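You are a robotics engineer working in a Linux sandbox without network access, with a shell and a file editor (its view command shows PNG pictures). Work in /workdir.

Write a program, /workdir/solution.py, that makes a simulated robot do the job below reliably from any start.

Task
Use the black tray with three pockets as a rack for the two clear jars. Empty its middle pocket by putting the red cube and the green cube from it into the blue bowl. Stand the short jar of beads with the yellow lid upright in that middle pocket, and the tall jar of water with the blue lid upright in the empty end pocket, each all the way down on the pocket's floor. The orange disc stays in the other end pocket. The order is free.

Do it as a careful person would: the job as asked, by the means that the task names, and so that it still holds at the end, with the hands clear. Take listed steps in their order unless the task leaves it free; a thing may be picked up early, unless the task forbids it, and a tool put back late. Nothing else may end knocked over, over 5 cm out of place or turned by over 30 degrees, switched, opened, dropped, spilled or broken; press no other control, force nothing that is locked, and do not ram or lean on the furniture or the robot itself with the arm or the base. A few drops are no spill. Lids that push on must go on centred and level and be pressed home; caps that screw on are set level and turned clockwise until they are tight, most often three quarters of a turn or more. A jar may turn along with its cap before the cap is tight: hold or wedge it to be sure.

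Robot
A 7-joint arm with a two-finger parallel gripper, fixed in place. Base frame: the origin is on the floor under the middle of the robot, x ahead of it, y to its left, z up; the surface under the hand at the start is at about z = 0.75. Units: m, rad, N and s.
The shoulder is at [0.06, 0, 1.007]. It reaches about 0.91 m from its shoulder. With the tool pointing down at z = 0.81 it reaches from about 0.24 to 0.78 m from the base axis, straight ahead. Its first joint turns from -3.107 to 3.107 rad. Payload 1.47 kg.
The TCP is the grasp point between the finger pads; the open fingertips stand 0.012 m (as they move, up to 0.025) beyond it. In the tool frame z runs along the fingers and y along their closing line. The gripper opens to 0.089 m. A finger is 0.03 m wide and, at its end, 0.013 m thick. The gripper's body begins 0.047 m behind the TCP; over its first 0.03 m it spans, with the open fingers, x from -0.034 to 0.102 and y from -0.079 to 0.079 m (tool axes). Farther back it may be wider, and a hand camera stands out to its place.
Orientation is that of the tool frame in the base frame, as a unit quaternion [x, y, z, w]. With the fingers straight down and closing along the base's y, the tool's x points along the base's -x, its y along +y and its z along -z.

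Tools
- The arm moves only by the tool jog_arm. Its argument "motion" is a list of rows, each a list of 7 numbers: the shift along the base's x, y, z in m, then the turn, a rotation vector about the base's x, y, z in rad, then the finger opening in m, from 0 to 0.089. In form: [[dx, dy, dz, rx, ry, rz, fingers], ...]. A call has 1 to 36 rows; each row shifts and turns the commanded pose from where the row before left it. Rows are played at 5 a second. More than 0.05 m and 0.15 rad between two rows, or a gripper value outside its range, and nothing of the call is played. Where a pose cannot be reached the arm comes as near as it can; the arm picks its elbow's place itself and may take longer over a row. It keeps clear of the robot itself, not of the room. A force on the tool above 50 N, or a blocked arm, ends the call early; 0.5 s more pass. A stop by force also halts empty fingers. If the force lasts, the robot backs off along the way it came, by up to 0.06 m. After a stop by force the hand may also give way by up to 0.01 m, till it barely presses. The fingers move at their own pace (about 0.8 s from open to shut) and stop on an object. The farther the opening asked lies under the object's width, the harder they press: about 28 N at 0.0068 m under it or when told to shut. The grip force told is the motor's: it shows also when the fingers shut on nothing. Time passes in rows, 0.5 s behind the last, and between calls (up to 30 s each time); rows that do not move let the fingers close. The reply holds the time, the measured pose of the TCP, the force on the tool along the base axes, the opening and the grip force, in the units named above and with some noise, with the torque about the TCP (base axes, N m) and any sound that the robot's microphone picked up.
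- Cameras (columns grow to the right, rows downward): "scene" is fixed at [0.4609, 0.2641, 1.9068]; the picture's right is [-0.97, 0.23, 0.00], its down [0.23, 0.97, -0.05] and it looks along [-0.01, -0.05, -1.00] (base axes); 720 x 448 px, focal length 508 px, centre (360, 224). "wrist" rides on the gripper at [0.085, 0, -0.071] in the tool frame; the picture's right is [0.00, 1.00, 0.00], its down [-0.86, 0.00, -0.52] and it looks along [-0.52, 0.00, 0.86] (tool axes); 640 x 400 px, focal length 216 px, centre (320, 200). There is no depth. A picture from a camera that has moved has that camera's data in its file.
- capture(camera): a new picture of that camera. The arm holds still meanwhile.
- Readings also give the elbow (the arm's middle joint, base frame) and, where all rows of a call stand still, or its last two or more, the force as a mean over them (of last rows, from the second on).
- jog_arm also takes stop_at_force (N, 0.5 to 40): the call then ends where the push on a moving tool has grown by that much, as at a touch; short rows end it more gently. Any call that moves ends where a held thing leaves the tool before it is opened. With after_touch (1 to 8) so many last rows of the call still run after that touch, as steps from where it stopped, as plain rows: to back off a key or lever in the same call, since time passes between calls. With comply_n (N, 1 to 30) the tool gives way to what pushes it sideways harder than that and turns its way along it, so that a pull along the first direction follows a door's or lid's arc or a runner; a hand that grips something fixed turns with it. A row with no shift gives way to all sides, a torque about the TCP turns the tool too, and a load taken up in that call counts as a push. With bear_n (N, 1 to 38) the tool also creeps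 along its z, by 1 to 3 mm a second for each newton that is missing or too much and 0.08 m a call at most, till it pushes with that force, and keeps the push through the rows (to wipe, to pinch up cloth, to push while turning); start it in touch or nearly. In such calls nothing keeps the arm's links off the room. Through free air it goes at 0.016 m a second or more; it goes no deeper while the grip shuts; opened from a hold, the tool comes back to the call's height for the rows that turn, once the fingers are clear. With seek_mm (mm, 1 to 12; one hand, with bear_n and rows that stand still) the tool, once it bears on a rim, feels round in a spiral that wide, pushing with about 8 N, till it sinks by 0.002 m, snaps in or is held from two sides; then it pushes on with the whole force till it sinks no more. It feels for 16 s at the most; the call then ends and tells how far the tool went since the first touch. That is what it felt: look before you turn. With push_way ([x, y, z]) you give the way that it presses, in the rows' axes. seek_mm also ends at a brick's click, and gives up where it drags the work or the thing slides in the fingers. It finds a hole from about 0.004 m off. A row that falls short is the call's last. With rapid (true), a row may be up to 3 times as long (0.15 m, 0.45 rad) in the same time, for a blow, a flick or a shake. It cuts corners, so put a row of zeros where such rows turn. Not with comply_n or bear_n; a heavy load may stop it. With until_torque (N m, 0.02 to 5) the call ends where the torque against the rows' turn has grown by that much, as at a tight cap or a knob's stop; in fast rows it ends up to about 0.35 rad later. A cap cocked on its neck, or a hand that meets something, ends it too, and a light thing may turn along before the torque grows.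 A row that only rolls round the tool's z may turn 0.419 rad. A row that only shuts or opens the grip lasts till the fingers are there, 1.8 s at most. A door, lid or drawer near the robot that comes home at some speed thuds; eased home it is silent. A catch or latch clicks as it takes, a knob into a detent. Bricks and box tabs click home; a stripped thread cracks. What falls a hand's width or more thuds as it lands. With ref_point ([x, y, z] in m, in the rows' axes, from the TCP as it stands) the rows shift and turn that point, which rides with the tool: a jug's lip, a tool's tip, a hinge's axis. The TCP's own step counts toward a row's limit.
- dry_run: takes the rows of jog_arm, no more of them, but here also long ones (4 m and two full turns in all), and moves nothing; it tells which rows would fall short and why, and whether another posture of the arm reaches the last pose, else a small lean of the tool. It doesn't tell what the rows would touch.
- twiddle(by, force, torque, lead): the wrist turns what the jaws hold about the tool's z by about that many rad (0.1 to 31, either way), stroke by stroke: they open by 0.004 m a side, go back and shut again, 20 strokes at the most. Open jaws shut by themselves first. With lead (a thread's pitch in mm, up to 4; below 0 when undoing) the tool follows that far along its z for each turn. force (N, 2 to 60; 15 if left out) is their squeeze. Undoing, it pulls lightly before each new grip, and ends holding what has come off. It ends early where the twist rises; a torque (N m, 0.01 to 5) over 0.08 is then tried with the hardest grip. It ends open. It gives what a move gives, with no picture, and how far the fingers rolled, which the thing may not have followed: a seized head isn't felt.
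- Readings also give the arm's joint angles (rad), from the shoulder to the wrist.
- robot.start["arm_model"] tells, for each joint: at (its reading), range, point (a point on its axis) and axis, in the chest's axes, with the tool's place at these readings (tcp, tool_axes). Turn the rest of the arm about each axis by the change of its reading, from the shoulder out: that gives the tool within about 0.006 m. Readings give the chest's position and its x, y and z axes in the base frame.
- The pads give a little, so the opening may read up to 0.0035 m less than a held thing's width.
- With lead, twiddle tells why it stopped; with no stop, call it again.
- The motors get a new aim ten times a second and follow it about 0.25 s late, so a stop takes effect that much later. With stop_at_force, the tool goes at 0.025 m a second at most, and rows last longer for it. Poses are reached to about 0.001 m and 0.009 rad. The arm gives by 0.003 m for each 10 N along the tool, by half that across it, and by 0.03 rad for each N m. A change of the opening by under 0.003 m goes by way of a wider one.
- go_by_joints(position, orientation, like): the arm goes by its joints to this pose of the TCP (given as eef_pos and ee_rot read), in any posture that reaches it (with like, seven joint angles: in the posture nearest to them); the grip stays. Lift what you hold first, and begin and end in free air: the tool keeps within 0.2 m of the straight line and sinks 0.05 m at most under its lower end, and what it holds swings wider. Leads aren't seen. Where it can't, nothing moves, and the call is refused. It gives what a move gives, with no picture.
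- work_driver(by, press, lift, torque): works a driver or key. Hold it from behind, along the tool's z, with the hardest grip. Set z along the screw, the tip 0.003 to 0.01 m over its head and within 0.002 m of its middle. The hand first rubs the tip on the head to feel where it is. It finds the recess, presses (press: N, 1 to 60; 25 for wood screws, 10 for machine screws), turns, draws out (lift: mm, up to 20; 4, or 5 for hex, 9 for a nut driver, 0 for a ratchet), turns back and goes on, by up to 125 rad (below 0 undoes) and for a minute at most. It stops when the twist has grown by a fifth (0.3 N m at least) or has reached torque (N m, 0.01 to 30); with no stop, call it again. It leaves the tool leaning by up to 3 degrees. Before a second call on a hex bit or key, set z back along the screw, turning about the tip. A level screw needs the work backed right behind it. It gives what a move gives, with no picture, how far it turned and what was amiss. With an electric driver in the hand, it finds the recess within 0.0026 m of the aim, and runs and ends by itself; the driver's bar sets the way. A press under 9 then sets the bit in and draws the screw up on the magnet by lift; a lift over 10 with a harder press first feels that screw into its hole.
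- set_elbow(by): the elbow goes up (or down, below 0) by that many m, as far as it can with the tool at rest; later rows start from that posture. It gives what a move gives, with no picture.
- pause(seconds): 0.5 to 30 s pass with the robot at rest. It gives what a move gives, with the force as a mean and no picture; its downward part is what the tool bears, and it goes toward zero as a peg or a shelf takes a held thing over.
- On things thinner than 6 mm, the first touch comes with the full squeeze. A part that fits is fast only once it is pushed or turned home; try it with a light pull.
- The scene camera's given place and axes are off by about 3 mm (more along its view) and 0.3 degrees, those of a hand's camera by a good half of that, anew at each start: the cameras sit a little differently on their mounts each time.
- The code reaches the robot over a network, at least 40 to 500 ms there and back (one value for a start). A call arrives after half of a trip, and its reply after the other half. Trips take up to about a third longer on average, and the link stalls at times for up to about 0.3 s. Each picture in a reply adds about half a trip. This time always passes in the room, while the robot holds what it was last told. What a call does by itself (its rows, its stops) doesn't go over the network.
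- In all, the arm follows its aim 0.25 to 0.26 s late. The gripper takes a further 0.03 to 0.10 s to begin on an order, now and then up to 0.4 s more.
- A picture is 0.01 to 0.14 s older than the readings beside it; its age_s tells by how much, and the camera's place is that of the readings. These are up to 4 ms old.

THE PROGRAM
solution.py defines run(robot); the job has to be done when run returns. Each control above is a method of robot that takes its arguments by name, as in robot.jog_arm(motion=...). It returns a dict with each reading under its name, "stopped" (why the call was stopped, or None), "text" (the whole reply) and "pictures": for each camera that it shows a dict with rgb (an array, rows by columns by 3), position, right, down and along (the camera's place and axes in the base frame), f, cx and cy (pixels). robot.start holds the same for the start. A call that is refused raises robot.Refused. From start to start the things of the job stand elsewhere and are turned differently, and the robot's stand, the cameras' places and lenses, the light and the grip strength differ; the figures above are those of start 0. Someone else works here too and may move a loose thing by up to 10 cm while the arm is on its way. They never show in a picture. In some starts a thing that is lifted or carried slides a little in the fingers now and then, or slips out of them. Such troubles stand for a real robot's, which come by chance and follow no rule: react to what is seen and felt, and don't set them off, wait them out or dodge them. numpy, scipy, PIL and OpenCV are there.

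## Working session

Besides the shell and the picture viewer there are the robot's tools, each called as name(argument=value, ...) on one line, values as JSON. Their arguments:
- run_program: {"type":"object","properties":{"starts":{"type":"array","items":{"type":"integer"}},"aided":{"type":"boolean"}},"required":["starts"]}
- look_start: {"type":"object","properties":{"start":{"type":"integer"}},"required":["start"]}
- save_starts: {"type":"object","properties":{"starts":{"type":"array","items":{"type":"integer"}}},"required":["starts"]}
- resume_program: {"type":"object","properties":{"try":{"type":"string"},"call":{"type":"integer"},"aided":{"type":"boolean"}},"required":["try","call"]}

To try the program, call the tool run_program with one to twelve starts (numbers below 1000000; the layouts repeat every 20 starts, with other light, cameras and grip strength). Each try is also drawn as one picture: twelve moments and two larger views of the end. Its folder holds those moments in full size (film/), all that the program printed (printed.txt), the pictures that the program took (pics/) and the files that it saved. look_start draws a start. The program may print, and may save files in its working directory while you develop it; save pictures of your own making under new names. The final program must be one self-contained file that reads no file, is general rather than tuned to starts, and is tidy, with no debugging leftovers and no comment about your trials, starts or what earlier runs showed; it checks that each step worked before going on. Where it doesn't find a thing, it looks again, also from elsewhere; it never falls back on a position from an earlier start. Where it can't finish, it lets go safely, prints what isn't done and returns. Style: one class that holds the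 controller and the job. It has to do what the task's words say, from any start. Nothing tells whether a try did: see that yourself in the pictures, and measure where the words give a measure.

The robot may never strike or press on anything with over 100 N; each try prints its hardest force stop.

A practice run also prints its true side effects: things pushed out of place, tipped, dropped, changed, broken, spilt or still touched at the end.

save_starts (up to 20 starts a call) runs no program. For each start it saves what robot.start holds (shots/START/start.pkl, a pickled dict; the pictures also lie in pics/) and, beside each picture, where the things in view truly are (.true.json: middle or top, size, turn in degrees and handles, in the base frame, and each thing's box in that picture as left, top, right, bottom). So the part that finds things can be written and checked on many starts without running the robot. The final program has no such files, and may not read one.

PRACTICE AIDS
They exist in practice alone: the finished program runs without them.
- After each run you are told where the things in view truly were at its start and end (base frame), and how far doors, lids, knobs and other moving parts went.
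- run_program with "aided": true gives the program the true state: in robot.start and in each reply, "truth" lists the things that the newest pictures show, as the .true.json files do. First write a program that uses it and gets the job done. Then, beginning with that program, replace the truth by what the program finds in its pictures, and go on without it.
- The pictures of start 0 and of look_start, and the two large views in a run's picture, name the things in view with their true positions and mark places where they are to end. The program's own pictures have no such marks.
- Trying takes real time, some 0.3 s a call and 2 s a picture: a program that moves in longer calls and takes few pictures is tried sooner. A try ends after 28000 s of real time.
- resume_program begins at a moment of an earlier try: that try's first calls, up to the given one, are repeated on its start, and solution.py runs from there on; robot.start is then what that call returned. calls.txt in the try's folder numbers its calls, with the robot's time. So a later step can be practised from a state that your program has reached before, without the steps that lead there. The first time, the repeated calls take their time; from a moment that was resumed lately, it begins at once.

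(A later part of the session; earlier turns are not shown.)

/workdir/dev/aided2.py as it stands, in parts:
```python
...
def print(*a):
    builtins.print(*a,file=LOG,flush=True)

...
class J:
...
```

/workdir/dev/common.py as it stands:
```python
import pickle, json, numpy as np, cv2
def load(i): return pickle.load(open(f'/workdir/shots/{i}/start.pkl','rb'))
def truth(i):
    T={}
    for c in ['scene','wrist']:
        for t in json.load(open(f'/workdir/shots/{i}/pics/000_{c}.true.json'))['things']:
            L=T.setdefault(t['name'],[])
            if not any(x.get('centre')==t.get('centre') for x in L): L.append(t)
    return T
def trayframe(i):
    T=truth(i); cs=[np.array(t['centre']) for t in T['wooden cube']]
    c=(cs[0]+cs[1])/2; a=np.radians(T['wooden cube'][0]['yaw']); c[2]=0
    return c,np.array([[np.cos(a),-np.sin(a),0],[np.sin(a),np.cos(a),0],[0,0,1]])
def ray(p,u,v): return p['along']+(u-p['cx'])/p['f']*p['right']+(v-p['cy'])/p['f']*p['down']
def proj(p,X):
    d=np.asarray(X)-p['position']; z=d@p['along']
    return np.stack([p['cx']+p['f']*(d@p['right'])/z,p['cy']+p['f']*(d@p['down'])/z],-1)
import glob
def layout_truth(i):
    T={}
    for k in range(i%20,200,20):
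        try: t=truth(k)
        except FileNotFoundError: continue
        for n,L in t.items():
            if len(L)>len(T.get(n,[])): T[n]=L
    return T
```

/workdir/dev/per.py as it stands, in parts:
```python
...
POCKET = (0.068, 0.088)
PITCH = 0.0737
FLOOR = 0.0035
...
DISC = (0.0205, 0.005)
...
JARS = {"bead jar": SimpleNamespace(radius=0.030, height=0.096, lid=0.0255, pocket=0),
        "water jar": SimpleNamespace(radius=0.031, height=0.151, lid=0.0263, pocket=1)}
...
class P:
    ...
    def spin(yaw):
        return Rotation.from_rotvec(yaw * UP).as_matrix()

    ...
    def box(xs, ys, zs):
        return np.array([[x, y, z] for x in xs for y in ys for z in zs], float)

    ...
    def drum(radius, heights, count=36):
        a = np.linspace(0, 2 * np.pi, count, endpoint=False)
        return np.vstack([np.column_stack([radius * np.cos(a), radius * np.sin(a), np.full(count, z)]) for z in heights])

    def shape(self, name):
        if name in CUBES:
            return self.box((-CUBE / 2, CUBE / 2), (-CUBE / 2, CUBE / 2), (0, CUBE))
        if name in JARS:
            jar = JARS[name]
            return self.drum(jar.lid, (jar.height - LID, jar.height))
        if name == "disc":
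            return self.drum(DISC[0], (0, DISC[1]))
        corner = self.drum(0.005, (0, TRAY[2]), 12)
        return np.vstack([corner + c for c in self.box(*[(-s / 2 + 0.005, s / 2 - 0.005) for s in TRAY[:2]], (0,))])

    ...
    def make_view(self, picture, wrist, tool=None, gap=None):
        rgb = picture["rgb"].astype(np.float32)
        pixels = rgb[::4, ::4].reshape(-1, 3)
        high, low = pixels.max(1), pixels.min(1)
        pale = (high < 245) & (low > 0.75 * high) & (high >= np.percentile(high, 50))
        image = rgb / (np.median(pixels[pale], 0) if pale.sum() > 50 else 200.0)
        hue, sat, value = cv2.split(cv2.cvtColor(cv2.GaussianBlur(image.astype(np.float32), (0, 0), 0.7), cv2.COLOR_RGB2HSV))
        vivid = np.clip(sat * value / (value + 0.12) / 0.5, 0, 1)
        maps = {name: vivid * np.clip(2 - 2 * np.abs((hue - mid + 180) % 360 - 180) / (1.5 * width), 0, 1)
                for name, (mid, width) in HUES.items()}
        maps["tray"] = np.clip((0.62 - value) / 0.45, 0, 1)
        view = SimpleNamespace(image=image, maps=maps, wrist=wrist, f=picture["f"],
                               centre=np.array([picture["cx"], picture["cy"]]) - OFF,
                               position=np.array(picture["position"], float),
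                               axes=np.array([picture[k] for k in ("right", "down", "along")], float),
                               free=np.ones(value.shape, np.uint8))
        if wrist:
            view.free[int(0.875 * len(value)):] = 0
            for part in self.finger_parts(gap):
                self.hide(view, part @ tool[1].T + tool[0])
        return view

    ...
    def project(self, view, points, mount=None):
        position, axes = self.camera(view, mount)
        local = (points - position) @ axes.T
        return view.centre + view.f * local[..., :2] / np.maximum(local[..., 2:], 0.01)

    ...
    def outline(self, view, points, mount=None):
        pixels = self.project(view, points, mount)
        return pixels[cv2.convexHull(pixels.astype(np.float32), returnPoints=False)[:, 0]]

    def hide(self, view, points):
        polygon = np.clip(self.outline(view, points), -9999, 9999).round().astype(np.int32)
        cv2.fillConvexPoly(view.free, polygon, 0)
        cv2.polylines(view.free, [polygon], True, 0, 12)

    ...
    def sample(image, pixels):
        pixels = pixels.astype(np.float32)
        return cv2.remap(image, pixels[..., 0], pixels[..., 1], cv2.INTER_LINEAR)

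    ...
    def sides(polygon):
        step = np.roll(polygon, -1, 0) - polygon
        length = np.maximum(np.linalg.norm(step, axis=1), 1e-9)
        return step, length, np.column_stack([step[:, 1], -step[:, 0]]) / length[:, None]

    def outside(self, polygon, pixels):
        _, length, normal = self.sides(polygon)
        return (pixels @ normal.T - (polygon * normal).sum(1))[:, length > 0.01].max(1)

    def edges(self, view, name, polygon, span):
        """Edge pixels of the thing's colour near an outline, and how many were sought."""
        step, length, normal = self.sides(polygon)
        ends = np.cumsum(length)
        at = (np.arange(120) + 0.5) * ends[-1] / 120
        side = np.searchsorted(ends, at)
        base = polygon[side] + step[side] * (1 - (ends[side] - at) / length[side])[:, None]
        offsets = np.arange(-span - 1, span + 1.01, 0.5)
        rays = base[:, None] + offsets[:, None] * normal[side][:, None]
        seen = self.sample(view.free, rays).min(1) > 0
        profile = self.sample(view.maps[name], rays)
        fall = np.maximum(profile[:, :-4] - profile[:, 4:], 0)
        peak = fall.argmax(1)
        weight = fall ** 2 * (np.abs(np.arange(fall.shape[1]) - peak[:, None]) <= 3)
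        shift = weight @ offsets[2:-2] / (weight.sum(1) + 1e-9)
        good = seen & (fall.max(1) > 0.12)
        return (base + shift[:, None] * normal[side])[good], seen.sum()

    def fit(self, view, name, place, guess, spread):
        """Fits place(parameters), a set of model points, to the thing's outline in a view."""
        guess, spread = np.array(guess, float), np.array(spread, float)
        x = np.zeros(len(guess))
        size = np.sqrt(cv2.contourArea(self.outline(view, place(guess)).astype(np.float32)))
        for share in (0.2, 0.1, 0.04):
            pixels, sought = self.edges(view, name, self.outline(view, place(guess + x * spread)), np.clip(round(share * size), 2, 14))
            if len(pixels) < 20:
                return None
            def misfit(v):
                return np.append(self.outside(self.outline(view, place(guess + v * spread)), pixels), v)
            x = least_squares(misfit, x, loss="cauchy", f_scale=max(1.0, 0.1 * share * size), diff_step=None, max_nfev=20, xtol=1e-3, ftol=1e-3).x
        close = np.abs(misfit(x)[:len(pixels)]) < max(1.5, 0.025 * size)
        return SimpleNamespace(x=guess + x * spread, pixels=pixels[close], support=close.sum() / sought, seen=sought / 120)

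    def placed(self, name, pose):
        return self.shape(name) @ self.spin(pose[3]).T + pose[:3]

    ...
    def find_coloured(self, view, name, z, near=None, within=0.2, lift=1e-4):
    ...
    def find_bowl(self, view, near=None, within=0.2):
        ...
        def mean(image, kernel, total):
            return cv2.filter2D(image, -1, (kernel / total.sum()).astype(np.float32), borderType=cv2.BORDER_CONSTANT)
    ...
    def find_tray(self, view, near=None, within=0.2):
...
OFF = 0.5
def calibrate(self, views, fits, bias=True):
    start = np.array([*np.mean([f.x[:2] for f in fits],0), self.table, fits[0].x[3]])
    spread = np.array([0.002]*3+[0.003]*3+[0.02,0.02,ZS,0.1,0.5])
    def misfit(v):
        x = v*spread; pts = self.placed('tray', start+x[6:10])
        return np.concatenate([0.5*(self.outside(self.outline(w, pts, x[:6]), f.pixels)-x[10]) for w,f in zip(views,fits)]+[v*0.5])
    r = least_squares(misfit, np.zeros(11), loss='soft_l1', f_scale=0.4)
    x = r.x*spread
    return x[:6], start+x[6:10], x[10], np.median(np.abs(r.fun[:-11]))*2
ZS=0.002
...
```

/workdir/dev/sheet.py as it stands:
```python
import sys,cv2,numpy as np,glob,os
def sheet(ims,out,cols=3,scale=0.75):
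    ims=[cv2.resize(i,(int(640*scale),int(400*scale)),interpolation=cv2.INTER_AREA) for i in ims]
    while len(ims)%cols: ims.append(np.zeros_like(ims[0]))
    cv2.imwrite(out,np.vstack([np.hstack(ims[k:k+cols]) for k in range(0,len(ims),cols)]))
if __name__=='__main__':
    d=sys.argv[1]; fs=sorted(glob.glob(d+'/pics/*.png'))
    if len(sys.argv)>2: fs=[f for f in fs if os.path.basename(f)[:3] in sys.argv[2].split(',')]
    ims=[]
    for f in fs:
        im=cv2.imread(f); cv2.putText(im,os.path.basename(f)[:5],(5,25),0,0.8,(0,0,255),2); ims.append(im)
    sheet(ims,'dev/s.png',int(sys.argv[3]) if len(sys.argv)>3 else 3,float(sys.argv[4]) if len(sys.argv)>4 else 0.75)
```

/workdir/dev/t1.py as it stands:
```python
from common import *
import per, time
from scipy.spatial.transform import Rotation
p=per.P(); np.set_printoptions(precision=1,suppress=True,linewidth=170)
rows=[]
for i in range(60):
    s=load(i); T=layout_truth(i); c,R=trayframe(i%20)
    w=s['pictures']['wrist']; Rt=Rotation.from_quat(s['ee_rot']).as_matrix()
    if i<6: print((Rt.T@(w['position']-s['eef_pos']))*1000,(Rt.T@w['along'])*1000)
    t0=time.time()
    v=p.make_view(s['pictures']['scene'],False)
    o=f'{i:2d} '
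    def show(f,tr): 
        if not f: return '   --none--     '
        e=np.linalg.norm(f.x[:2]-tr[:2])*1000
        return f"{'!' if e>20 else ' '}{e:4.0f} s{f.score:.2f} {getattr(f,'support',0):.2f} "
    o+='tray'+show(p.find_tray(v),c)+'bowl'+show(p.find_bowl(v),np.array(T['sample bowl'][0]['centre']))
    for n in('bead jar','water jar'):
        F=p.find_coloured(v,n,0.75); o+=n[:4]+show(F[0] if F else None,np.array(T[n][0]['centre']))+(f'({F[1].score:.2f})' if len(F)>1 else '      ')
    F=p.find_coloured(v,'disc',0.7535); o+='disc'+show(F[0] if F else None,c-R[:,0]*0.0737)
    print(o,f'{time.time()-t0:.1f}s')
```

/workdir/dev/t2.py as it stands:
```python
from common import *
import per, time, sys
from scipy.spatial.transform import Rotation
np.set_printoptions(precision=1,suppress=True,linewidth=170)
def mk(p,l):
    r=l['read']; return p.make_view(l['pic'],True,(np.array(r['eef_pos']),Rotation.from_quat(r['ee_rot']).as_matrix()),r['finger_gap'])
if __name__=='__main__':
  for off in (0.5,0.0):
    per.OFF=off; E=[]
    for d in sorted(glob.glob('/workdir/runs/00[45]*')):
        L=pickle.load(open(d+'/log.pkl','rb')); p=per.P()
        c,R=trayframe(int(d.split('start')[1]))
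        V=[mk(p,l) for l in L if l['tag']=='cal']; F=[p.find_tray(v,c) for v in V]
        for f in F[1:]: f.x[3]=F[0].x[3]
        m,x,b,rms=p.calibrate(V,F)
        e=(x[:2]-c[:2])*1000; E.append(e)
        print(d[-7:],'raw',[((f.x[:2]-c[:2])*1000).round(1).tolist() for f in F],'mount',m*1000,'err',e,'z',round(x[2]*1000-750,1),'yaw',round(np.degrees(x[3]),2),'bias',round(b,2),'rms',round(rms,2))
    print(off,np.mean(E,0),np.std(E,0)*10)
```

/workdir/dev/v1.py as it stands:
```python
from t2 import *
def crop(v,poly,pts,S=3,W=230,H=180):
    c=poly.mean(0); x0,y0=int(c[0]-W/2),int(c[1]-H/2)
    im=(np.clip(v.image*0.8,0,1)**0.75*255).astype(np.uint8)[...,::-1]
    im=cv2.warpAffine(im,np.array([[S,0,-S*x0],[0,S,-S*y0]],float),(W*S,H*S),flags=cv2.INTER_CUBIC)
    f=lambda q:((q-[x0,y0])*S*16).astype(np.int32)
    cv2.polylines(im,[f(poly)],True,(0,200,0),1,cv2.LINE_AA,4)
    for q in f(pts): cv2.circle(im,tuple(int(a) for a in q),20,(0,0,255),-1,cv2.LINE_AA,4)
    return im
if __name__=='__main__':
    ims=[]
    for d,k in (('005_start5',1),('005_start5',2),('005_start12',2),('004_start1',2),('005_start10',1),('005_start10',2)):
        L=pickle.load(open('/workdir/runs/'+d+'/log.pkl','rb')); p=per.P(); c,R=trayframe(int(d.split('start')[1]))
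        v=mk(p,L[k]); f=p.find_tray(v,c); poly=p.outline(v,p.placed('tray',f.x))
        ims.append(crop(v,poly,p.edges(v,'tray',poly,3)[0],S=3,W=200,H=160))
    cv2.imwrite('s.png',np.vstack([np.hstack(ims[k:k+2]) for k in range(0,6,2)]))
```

View /workdir/dev/s.png

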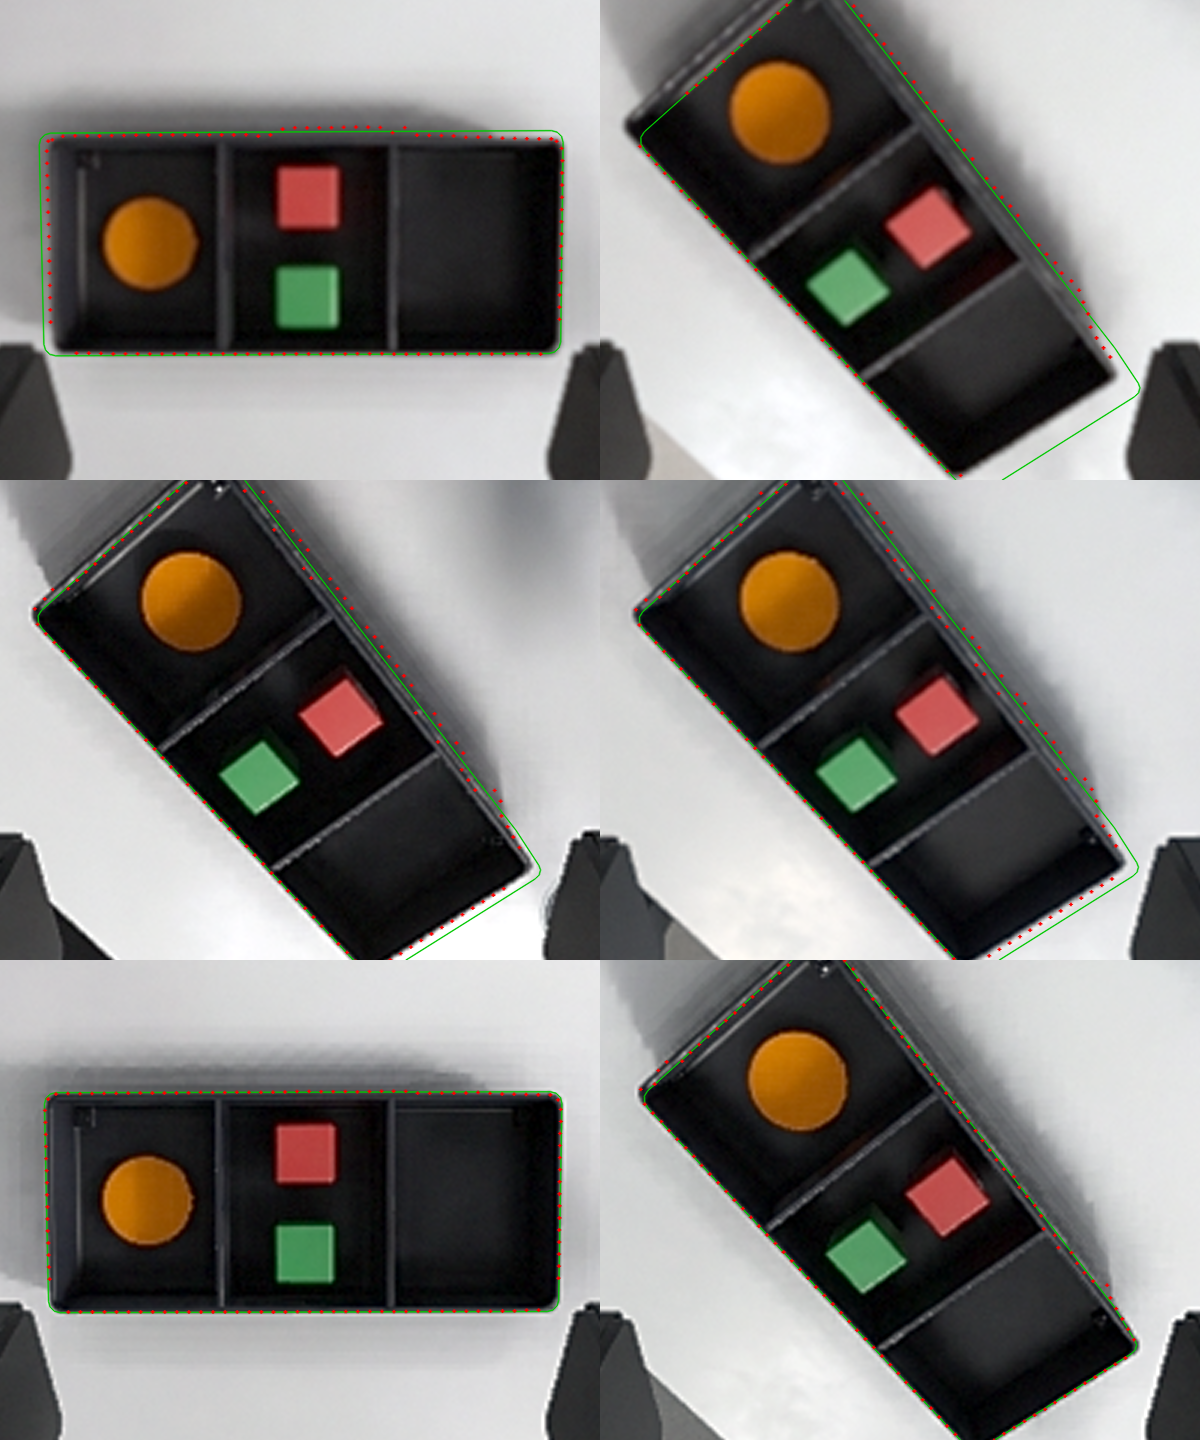

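```bash
cd /workdir/dev; sed -i 's/^PITCH = 0.0737/PITCH = 0.074/' per.py; python3 - <<'E'
s=open('per.py').read()
s=s[:s.index('def calibrate')]
s=s.replace('''        view = SimpleNamespace(image=image, maps=maps,''','''        sharp = dict(maps, tray=-image.mean(2) ** GAM)
        if DM: sharp["disc"] = (image[..., 0] - image[..., 2])
        view = SimpleNamespace(image=image, maps=maps, sharp=sharp,''')
s=s.replace("profile = self.sample(view.maps[name], rays)","profile = self.sample(view.sharp[name], rays)")
s=s.replace("good = seen & (fall.max(1) > 0.12)","good = seen & (fall.max(1) > 0.08)")
s+='''GAM=2; DM=0; ZS=0.002
def calibrate(self, views, fits):
    start = np.array([*np.mean([f.x[:2] for f in fits],0), self.table+FLOOR])
    spread = np.array([0.002]*3+[0.003]*3+[0.02,0.02,ZS,1.0])
    def misfit(v):
        x = v*spread; pts = self.shape('disc')+start+x[6:9]
        return np.concatenate([0.7*(self.outside(self.outline(w, pts, x[:6]), f.pixels)-x[9]) for w,f in zip(views,fits)]+[v*0.5])
    r = least_squares(misfit, np.zeros(10), loss='soft_l1', f_scale=0.5)
    x = r.x*spread
    return x[:6], start+x[6:9], x[9], np.median(np.abs(r.fun[:-10]))/0.7
P.calibrate=calibrate
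'''
open('per.py','w').write(s)
E
cat > t3.py <<'E'
from t2 import *
def exact(i):
    c,R=trayframe(i%20); q=R.T@c; q=np.round(q/0.005)*0.005
    return (R@q if np.linalg.norm(R@q-c)<0.001 else c),R
if __name__=='__main__':
  for dm in (0,1):
    per.DM=dm; E=[]; TE={g:[] for g in (1,1.5,2.2)}
    for d in sorted(glob.glob('/workdir/runs/00[45]*')):
        L=pickle.load(open(d+'/log.pkl','rb')); p=per.P()
        c,R=exact(int(d.split('start')[1])); dc=c-0.074*R[:,0]
        V=[mk(p,l) for l in L[1:5]]; F=[p.find_coloured(v,'disc',0.7535,dc)[0] for v in V]
        m,x,b,rms=p.calibrate(V,F)
        e=R[:2,:2].T@(x[:2]-dc[:2])*1000; E.append(e)
        print(d[-7:],'mount',m*1000,'err',e,'z',round(x[2]*1000-753.5,1),'bias',round(b,2),'rms',round(rms,2))
        if dm:
          p.mount=m
          for g in TE:
            per.GAM=g
            for k in (1,4,5):
                f=p.find_tray(mk(p,L[k]),c,0.05); TE[g].append([*(R[:2,:2].T@(f.x[:2]-c[:2])*1000),f.support*10])
    print(dm,np.mean(E,0),np.std(E,0))
  for g in TE:
    A=np.array(TE[g]).reshape(-1,3,3); print(g,'mean',A.mean(0).ravel(),'std',A.std(0).ravel(),'max',np.abs(A).max(0).ravel())
E
python3 t3.py
```

```text
_start1 mount [ 0.2 -3.4 -5.2  3.6  3.4  0.1] err [-3.2 -0.1] z -1.2 bias 1.26 rms 0.19
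_start2 mount [ 0.2  0.1 -3.2 -1.   1.7  1.3] err [-1.9  1.8] z 4.5 bias 1.18 rms 0.18
_start4 mount [ 2.1 -2.8  0.5 -2.5  3.4  1.2] err [-2.7 -0.1] z -0.8 bias 0.76 rms 0.29
start10 mount [ 2.   2.1 -2.  -1.1  5.8  4.7] err [-1.7 -0.2] z 3.7 bias 0.75 rms 0.26
start12 mount [ 2.6  0.4 -2.7 -1.4 12.3  8.5] err [-0.9  0.2] z 2.7 bias 0.63 rms 0.25
start17 mount [ 3.8  4.4 -4.  -2.1  4.1 16.9] err [ 0.5 -0.4] z 7.8 bias 0.66 rms 0.29
_start3 mount [ 2.8 -1.5 -1.  -2.7 10.7  5.2] err [ 0.2 -0.3] z 2.5 bias 0.5 rms 0.3
_start5 mount [ 0.4  2.5 -7.6 -0.8  3.7  2.6] err [-2.1  0.5] z 5.4 bias 1.19 rms 0.21
_start6 mount [ 0.3  1.  -1.6  0.6  5.3  1.2] err [-2.2  1. ] z -1.4 bias 1.25 rms 0.2
_start8 mount [ 1.1 -2.  -1.6  1.1  9.3  0.5] err [-1.4  0.1] z -0.4 bias 0.9 rms 0.24
_start9 mount [-0.2 -1.3 -1.4 -0.9 -0.7  1.4] err [-0.5  1.7] z 5.5 bias 1.11 rms 0.16
0 [-1.4  0.4] [1.1 0.7]
_start1 mount [-0.2 -2.5 -5.1  3.7  1.8  1.2] err [-1.8  0.3] z 2.4 bias 0.04 rms 0.26
_start2 mount [ 1.4 -0.8 -1.  -1.8  5.5  2.6] err [-1.   0.9] z 2.1 bias 0.16 rms 0.21
_start4 mount [ 2.5 -1.8  0.2 -3.   3.8  3.3] err [-1.1  0.8] z 3.2 bias -0.36 rms 0.24
start10 mount [ 1.9  0.5 -1.4  1.2  5.6  1.9] err [-1.4  0.7] z 2.1 bias -0.1 rms 0.2
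start12 mount [ 1.4 -0.2 -2.7  0.1  8.1  2.7] err [-0.6  0.7] z 1.8 bias -0.09 rms 0.21
start17 mount [ 3.6  1.8 -4.3  0.4  2.8  4.3] err [-0.2  1.1] z 2.9 bias -0.12 rms 0.23
_start3 mount [ 2.3 -2.7 -0.7 -0.7  9.3  2.6] err [0.4 0.5] z 1.5 bias -0.08 rms 0.23
_start5 mount [ 2.2  0.4 -3.6  0.4  8.5  2.6] err [-0.6  0.6] z 1.8 bias 0.19 rms 0.26
_start6 mount [ 0.3  1.7 -1.1  0.9  5.1  3.2] err [-0.4  1.4] z 2.3 bias 0.01 rms 0.25
_start8 mount [ 1.4 -1.6 -1.7  1.1 10.3  1.2] err [-0.3  0.7] z 1.7 bias -0.09 rms 0.22
_start9 mount [ 2.  -2.9 -1.4 -0.2  6.1  1.2] err [-0.   1.4] z 2.4 bias 0.08 rms 0.23
1 [-0.6  0.8] [0.6 0.3]
1 mean [-0.6  0.9  9.9 -0.3  0.1  7.6 -0.2  3.   5.7] std [0.6 0.3 0.3 0.8 2.1 1.1 0.6 6.4 1.3] max [ 1.9  1.3 10.   1.7  4.5  9.4  1.1 23.2  8.3]
1.5 mean [-0.5  1.   9.3 -0.3  1.2  6.5 -0.2 12.6  4.8] std [0.6 0.3 0.9 0.6 0.3 0.3 0.6 9.7 1.1] max [ 1.8  1.5 10.   1.2  1.7  7.2  1.  24.8  6.5]
2.2 mean [-0.5  0.9  8.1 -0.2  1.2  6.2 -0.1 19.8  4.8] std [0.6 0.3 1.  0.6 0.3 0.1 0.6 8.7 0.7] max [ 1.7  1.5 10.   1.1  1.7  6.5  1.  25.7  6.1]
```

```bash
cd /workdir/dev; sed -i 's/return self.drum(DISC\[0\], (0, DISC\[1\]))/return self.drum(DISC[0], (DISC[1],))/' per.py; sed -i 's/for dm in (0,1)/for dm in (1,)/; s/(1,1.5,2.2)/(1,1.3)/' t3.py; python3 t3.py; cat > v2.py <<'E'
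from v1 import *
per.DM=1; ims=[]
for d in ('005_start8','004_start1'):
    L=pickle.load(open('/workdir/runs/'+d+'/log.pkl','rb')); p=per.P(); c,R=trayframe(int(d.split('start')[1]))
    for k in (1,2,3,4):
        v=mk(p,L[k]); f=p.find_coloured(v,'disc',.7535,c)[0]; poly=p.outline(v,p.placed('disc',f.x))
        ims.append(crop(v,poly,f.pixels,S=5,W=64,H=56))
cv2.imwrite('s.png',np.vstack([np.hstack(ims[k:k+4]) for k in range(0,8,4)]))
E
python3 v2.py
```

```text
_start1 mount [-1.  -2.1 -3.8  3.4 -1.2 -1. ] err [-1.1  0.3] z 1.1 bias 0.37 rms 0.12
_start2 mount [ 0.1 -0.4  0.2 -2.   0.8 -0.6] err [-0.4  1. ] z 0.7 bias 0.48 rms 0.05
_start4 mount [ 1.1 -1.3  1.5 -3.6 -1.  -0.3] err [-0.4  0.9] z 2.0 bias -0.03 rms 0.07
start10 mount [ 0.6  0.9 -0.   1.   0.8 -1.4] err [-0.7  0.8] z 1.0 bias 0.2 rms 0.08
start12 mount [-0.2  0.1 -1.2  0.2  2.4 -1. ] err [0.2 0.7] z 0.7 bias 0.2 rms 0.07
start17 mount [ 2.1  2.3 -2.9  0.1 -2.2  0.7] err [0.4 1.2] z 1.6 bias 0.18 rms 0.06
_start3 mount [ 0.6 -2.3  0.7 -0.8  3.1 -1.7] err [1.1 0.5] z 0.4 bias 0.23 rms 0.07
_start5 mount [ 0.4  0.7 -1.8  0.5  2.2 -1. ] err [0.2 0.6] z 0.7 bias 0.47 rms 0.1
_start6 mount [-0.8  2.1 -0.1  0.7  0.9 -0.6] err [0.1 1.4] z 1.0 bias 0.34 rms 0.08
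_start8 mount [-0.3 -1.2 -0.2  0.9  4.  -3.2] err [0.4 0.8] z 0.5 bias 0.21 rms 0.09
_start9 mount [ 0.8 -2.6 -0.1 -0.4  1.5 -2.6] err [0.6 1.4] z 0.8 bias 0.41 rms 0.05
1 [0.  0.9] [0.6 0.3]
1 mean [-0.4  0.5  9.8 -0.2 -0.5  7.6 -0.3  2.7  5.5] std [0.7 0.4 0.4 0.7 1.6 1.1 0.6 8.  1.3] max [ 1.6  1.  10.   1.2  5.3  9.4  1.1 19.4  7.6]
1.3 mean [-0.3  0.6  9.6 -0.2 -0.2  6.8 -0.3  7.3  5.2] std [ 0.7  0.3  0.6  0.7  1.7  0.5  0.7 10.4  1.1] max [ 1.6  1.  10.   1.3  5.5  8.1  1.1 22.9  7.1]
```

View /workdir/dev/s.png

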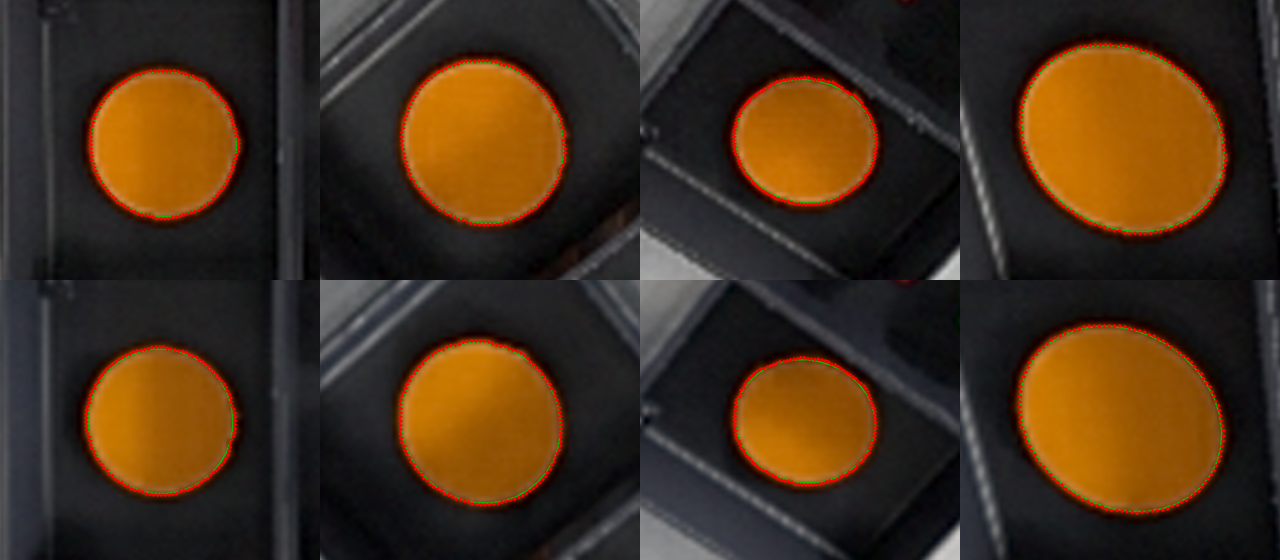

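```bash
cd /workdir
cd dev; python3 - <<'E'
s=open('per.py').read()
s=s.replace('''        sharp = dict(maps, tray=-image.mean(2) ** GAM)
        if DM: sharp["disc"] = (image[..., 0] - image[..., 2])
''','''        red, green, blue = cv2.split(image.astype(np.float32))
        sharp = dict(maps, **{"tray": -(red + green + blue) / 3, "disc": red - blue, "red cube": red - (green + blue) / 2, "green cube": 1.5 * green - 0.75 * (red + blue)})
''')
s=s.replace('''    def edges(self, view, name, polygon, span):''','''    def edges(self, view, name, points, span):''')
s=s.replace('''        step, length, normal = self.sides(polygon)
        ends =''','''        pixels = self.project(view, points)
        hull = cv2.convexHull(pixels.astype(np.float32), returnPoints=False)[:, 0]
        polygon = pixels[hull]
        top = (points[hull, 2] > points[:, 2].max() - 0.001) | (name in JARS)
        step, length, normal = self.sides(polygon)
        ends =''')
s=s.replace("seen = self.sample(view.free, rays).min(1) > 0","seen = (self.sample(view.free, rays).min(1) > 0) & (top & np.roll(top, -1))[side]")
s=s.replace("self.edges(view, name, self.outline(view, place(guess + x * spread)), np","self.edges(view, name, place(guess + x * spread), np")
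s=s.replace("if len(pixels) < 20","if len(pixels) < 15")
open('per.py','w').write(s)
E
cat > t4.py <<'E'
from t3 import *
import collections
S=collections.defaultdict(list)
def axis(r): return Rotation.from_quat(r['ee_rot']).as_matrix()
for d in sorted(glob.glob('/workdir/runs/00[45]*')):
    L=pickle.load(open(d+'/log.pkl','rb')); p=per.P()
    c,R=exact(int(d.split('start')[1])); dc=c-0.074*R[:,0]
    V=[mk(p,l) for l in L[1:5]]; F=[p.find_coloured(v,'disc',0.7535,dc)[0] for v in V]
    p.mount=p.calibrate(V,F)[0]; jar='bead jar'
    for k,l in enumerate(L):
        tag=l['tag']
        if l['cam']!='wrist': continue
        v=mk(p,l); T=l['T']; Rt=axis(l['read']); tcp=np.array(l['read']['eef_pos'])
        def rec(key,f,tr,Rf=R,extra=()):
            if not f: print('MISS',d[-7:],k,key); return
            e=(Rf.T@np.append(f.x[:2]-tr[:2],0))[:2]*1000
            S[key].append([*e,f.score*10,getattr(f,'support',0)*10,f.seen*10,*extra])
            if np.abs(e).max()>(8 if 'bowl' in key else 3.5): print('BAD',d[-7:],k,key,e,f.score,getattr(f,'support',0))
        if k==1 or tag in('cube_hover','cube_pre','bowl_after'):
            for t in T['wooden cube']:
                x=np.array(t['centre'])
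                if (np.linalg.norm(x-c-[0,0,.766])<0.05)==(tag=='bowl_after'): continue
                F=sum([p.find_coloured(v,n,x[2]-.0125,x,0.015) for n in per.CUBES],[])
                rec('cube '+tag,F[0] if F else None,x,extra=[(np.degrees(F[0].x[3])-t['yaw']+45)%90-45] if F else [])
        if tag in('bowl_hover','bowl_pre','bowl_after'):
            if tag!='bowl_after': p.hide(v,p.box(*[(-.015,.015)]*2,(0,.035))@Rt.T+tcp)
            x=np.array(T['sample bowl'][0]['centre']); rec(tag,p.find_bowl(v,x,.12),x)
        x=np.array(T[jar][0]['centre']); J=per.JARS[jar]
        Rz=p.spin(np.arctan2(-Rt[0,1],Rt[1,1])+np.pi)
        if tag in('jar_hover','jar_pre','jar_at','jar_after'):
            z=x[2]-(.0465 if jar[0]=='b' else .074)
            F=p.find_coloured(v,jar,z,x,.1); F2=p.find_coloured(v,jar,z,x,.1,0.02)
            rec(jar+tag,F[0] if F else None,x,Rz,[(F2[0].x[2]-z)*1000] if F else [])
        if tag in('jar_grip','jar_up','tray_hover','tray_pre','jar_down') and T[jar][0]['tilt']<3:
            top=x+[0,0,J.height-(.0465 if jar[0]=='b' else .074)]
            pts=p.shape(jar)-[0,0,J.height]
            f=p.fit(v,jar,lambda q:pts@Rotation.from_rotvec(q[3]*Rz[:,1]).as_matrix().T+top+Rz@q[:3],[0.003,0,0.003,0],[.01,.002,.01,.1])
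            S[jar+' held'].append([*(f.x[:3]*1000),np.degrees(f.x[3]),f.support*10,f.seen*10])
            if tag[:4]=='tray':
                p.hide(v,p.drum(J.radius+.002,(-J.height,0))+top)
                f=p.fit(v,'tray',lambda q:p.placed('tray',q),[c[0]+.003,c[1]-.002,.75,np.arctan2(R[1,0],R[0,0])+.02],(0.01,0.01,1e-4,0.1))
                if f: f.score=0
                rec(jar+tag,f,np.array(T['black sorting tray'][0]['centre']))
        if tag=='jar_after': jar='water jar'
        if k==1 or tag in('cube_hover','cube_pre'): rec('tray '+tag,p.find_tray(v,c),c)
for k,A in S.items():
    A=np.array(A); print(f'{k:22s}',len(A),'mean',A.mean(0),'sd',A.std(0),'min',A.min(0))
E
python3 t4.py
```

```text
BAD _start1 18 bead jarjar_pre [3.9 1.5] 0.9395626242544731 0.725
BAD _start1 19 bead jarjar_at [3.8 1.8] 0.955836540223566 0.8481012658227848
BAD _start2 7 bowl_hover [-41.  212.1] 0.1822382 0
BAD _start2 8 bowl_pre [-42.4 210.7] 0.2459248 0
BAD _start4 19 bead jarjar_at [16.3  0.1] 0.5415804975872658 0.265625
BAD _start4 25 bead jarjar_after [-28.7   7.7] 0.5664776307498425 0.45
BAD start12 5 tray cube_pre [ 0.4 18.7] 0.50630504 0.65
BAD start12 19 bead jarjar_at [17.5 -6.1] 0.38692342140618 0.28378378378378377
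BAD start12 25 bead jarjar_after [ 4.2 -0.8] 0.9361783929257977 0.9583333333333334Traceback (most recent call last):
  File "/workdir/dev/t4.py", line 38, in <module>
    S[jar+' held'].append([*(f.x[:3]*1000),np.degrees(f.x[3]),f.support*10,f.seen*10])
                             ^^^
AttributeError: 'NoneType' object has no attribute 'x'
```

```bash
cd /workdir; python3 - <<'E'
import sys,pickle,cv2
sys.path.insert(0,'/workdir/dev')
from sheet import sheet
ims=[]
for r,ix in (('004_start1',(18,19)),('004_start2',(7,8)),('004_start4',(19,)),('005_start12',(5,19,20,25))):
    L=pickle.load(open(f'/workdir/runs/{r}/log.pkl','rb'))
    for i in ix:
        im=L[i]['pic']['rgb'][...,::-1].copy(); cv2.putText(im,f"{r[9:]}:{i} {L[i]['tag']}",(5,25),0,0.9,(0,0,255),2); ims.append(im)
sheet(ims,'/workdir/dev/s.png',3,0.7)
E
```

```text
(no output)
```

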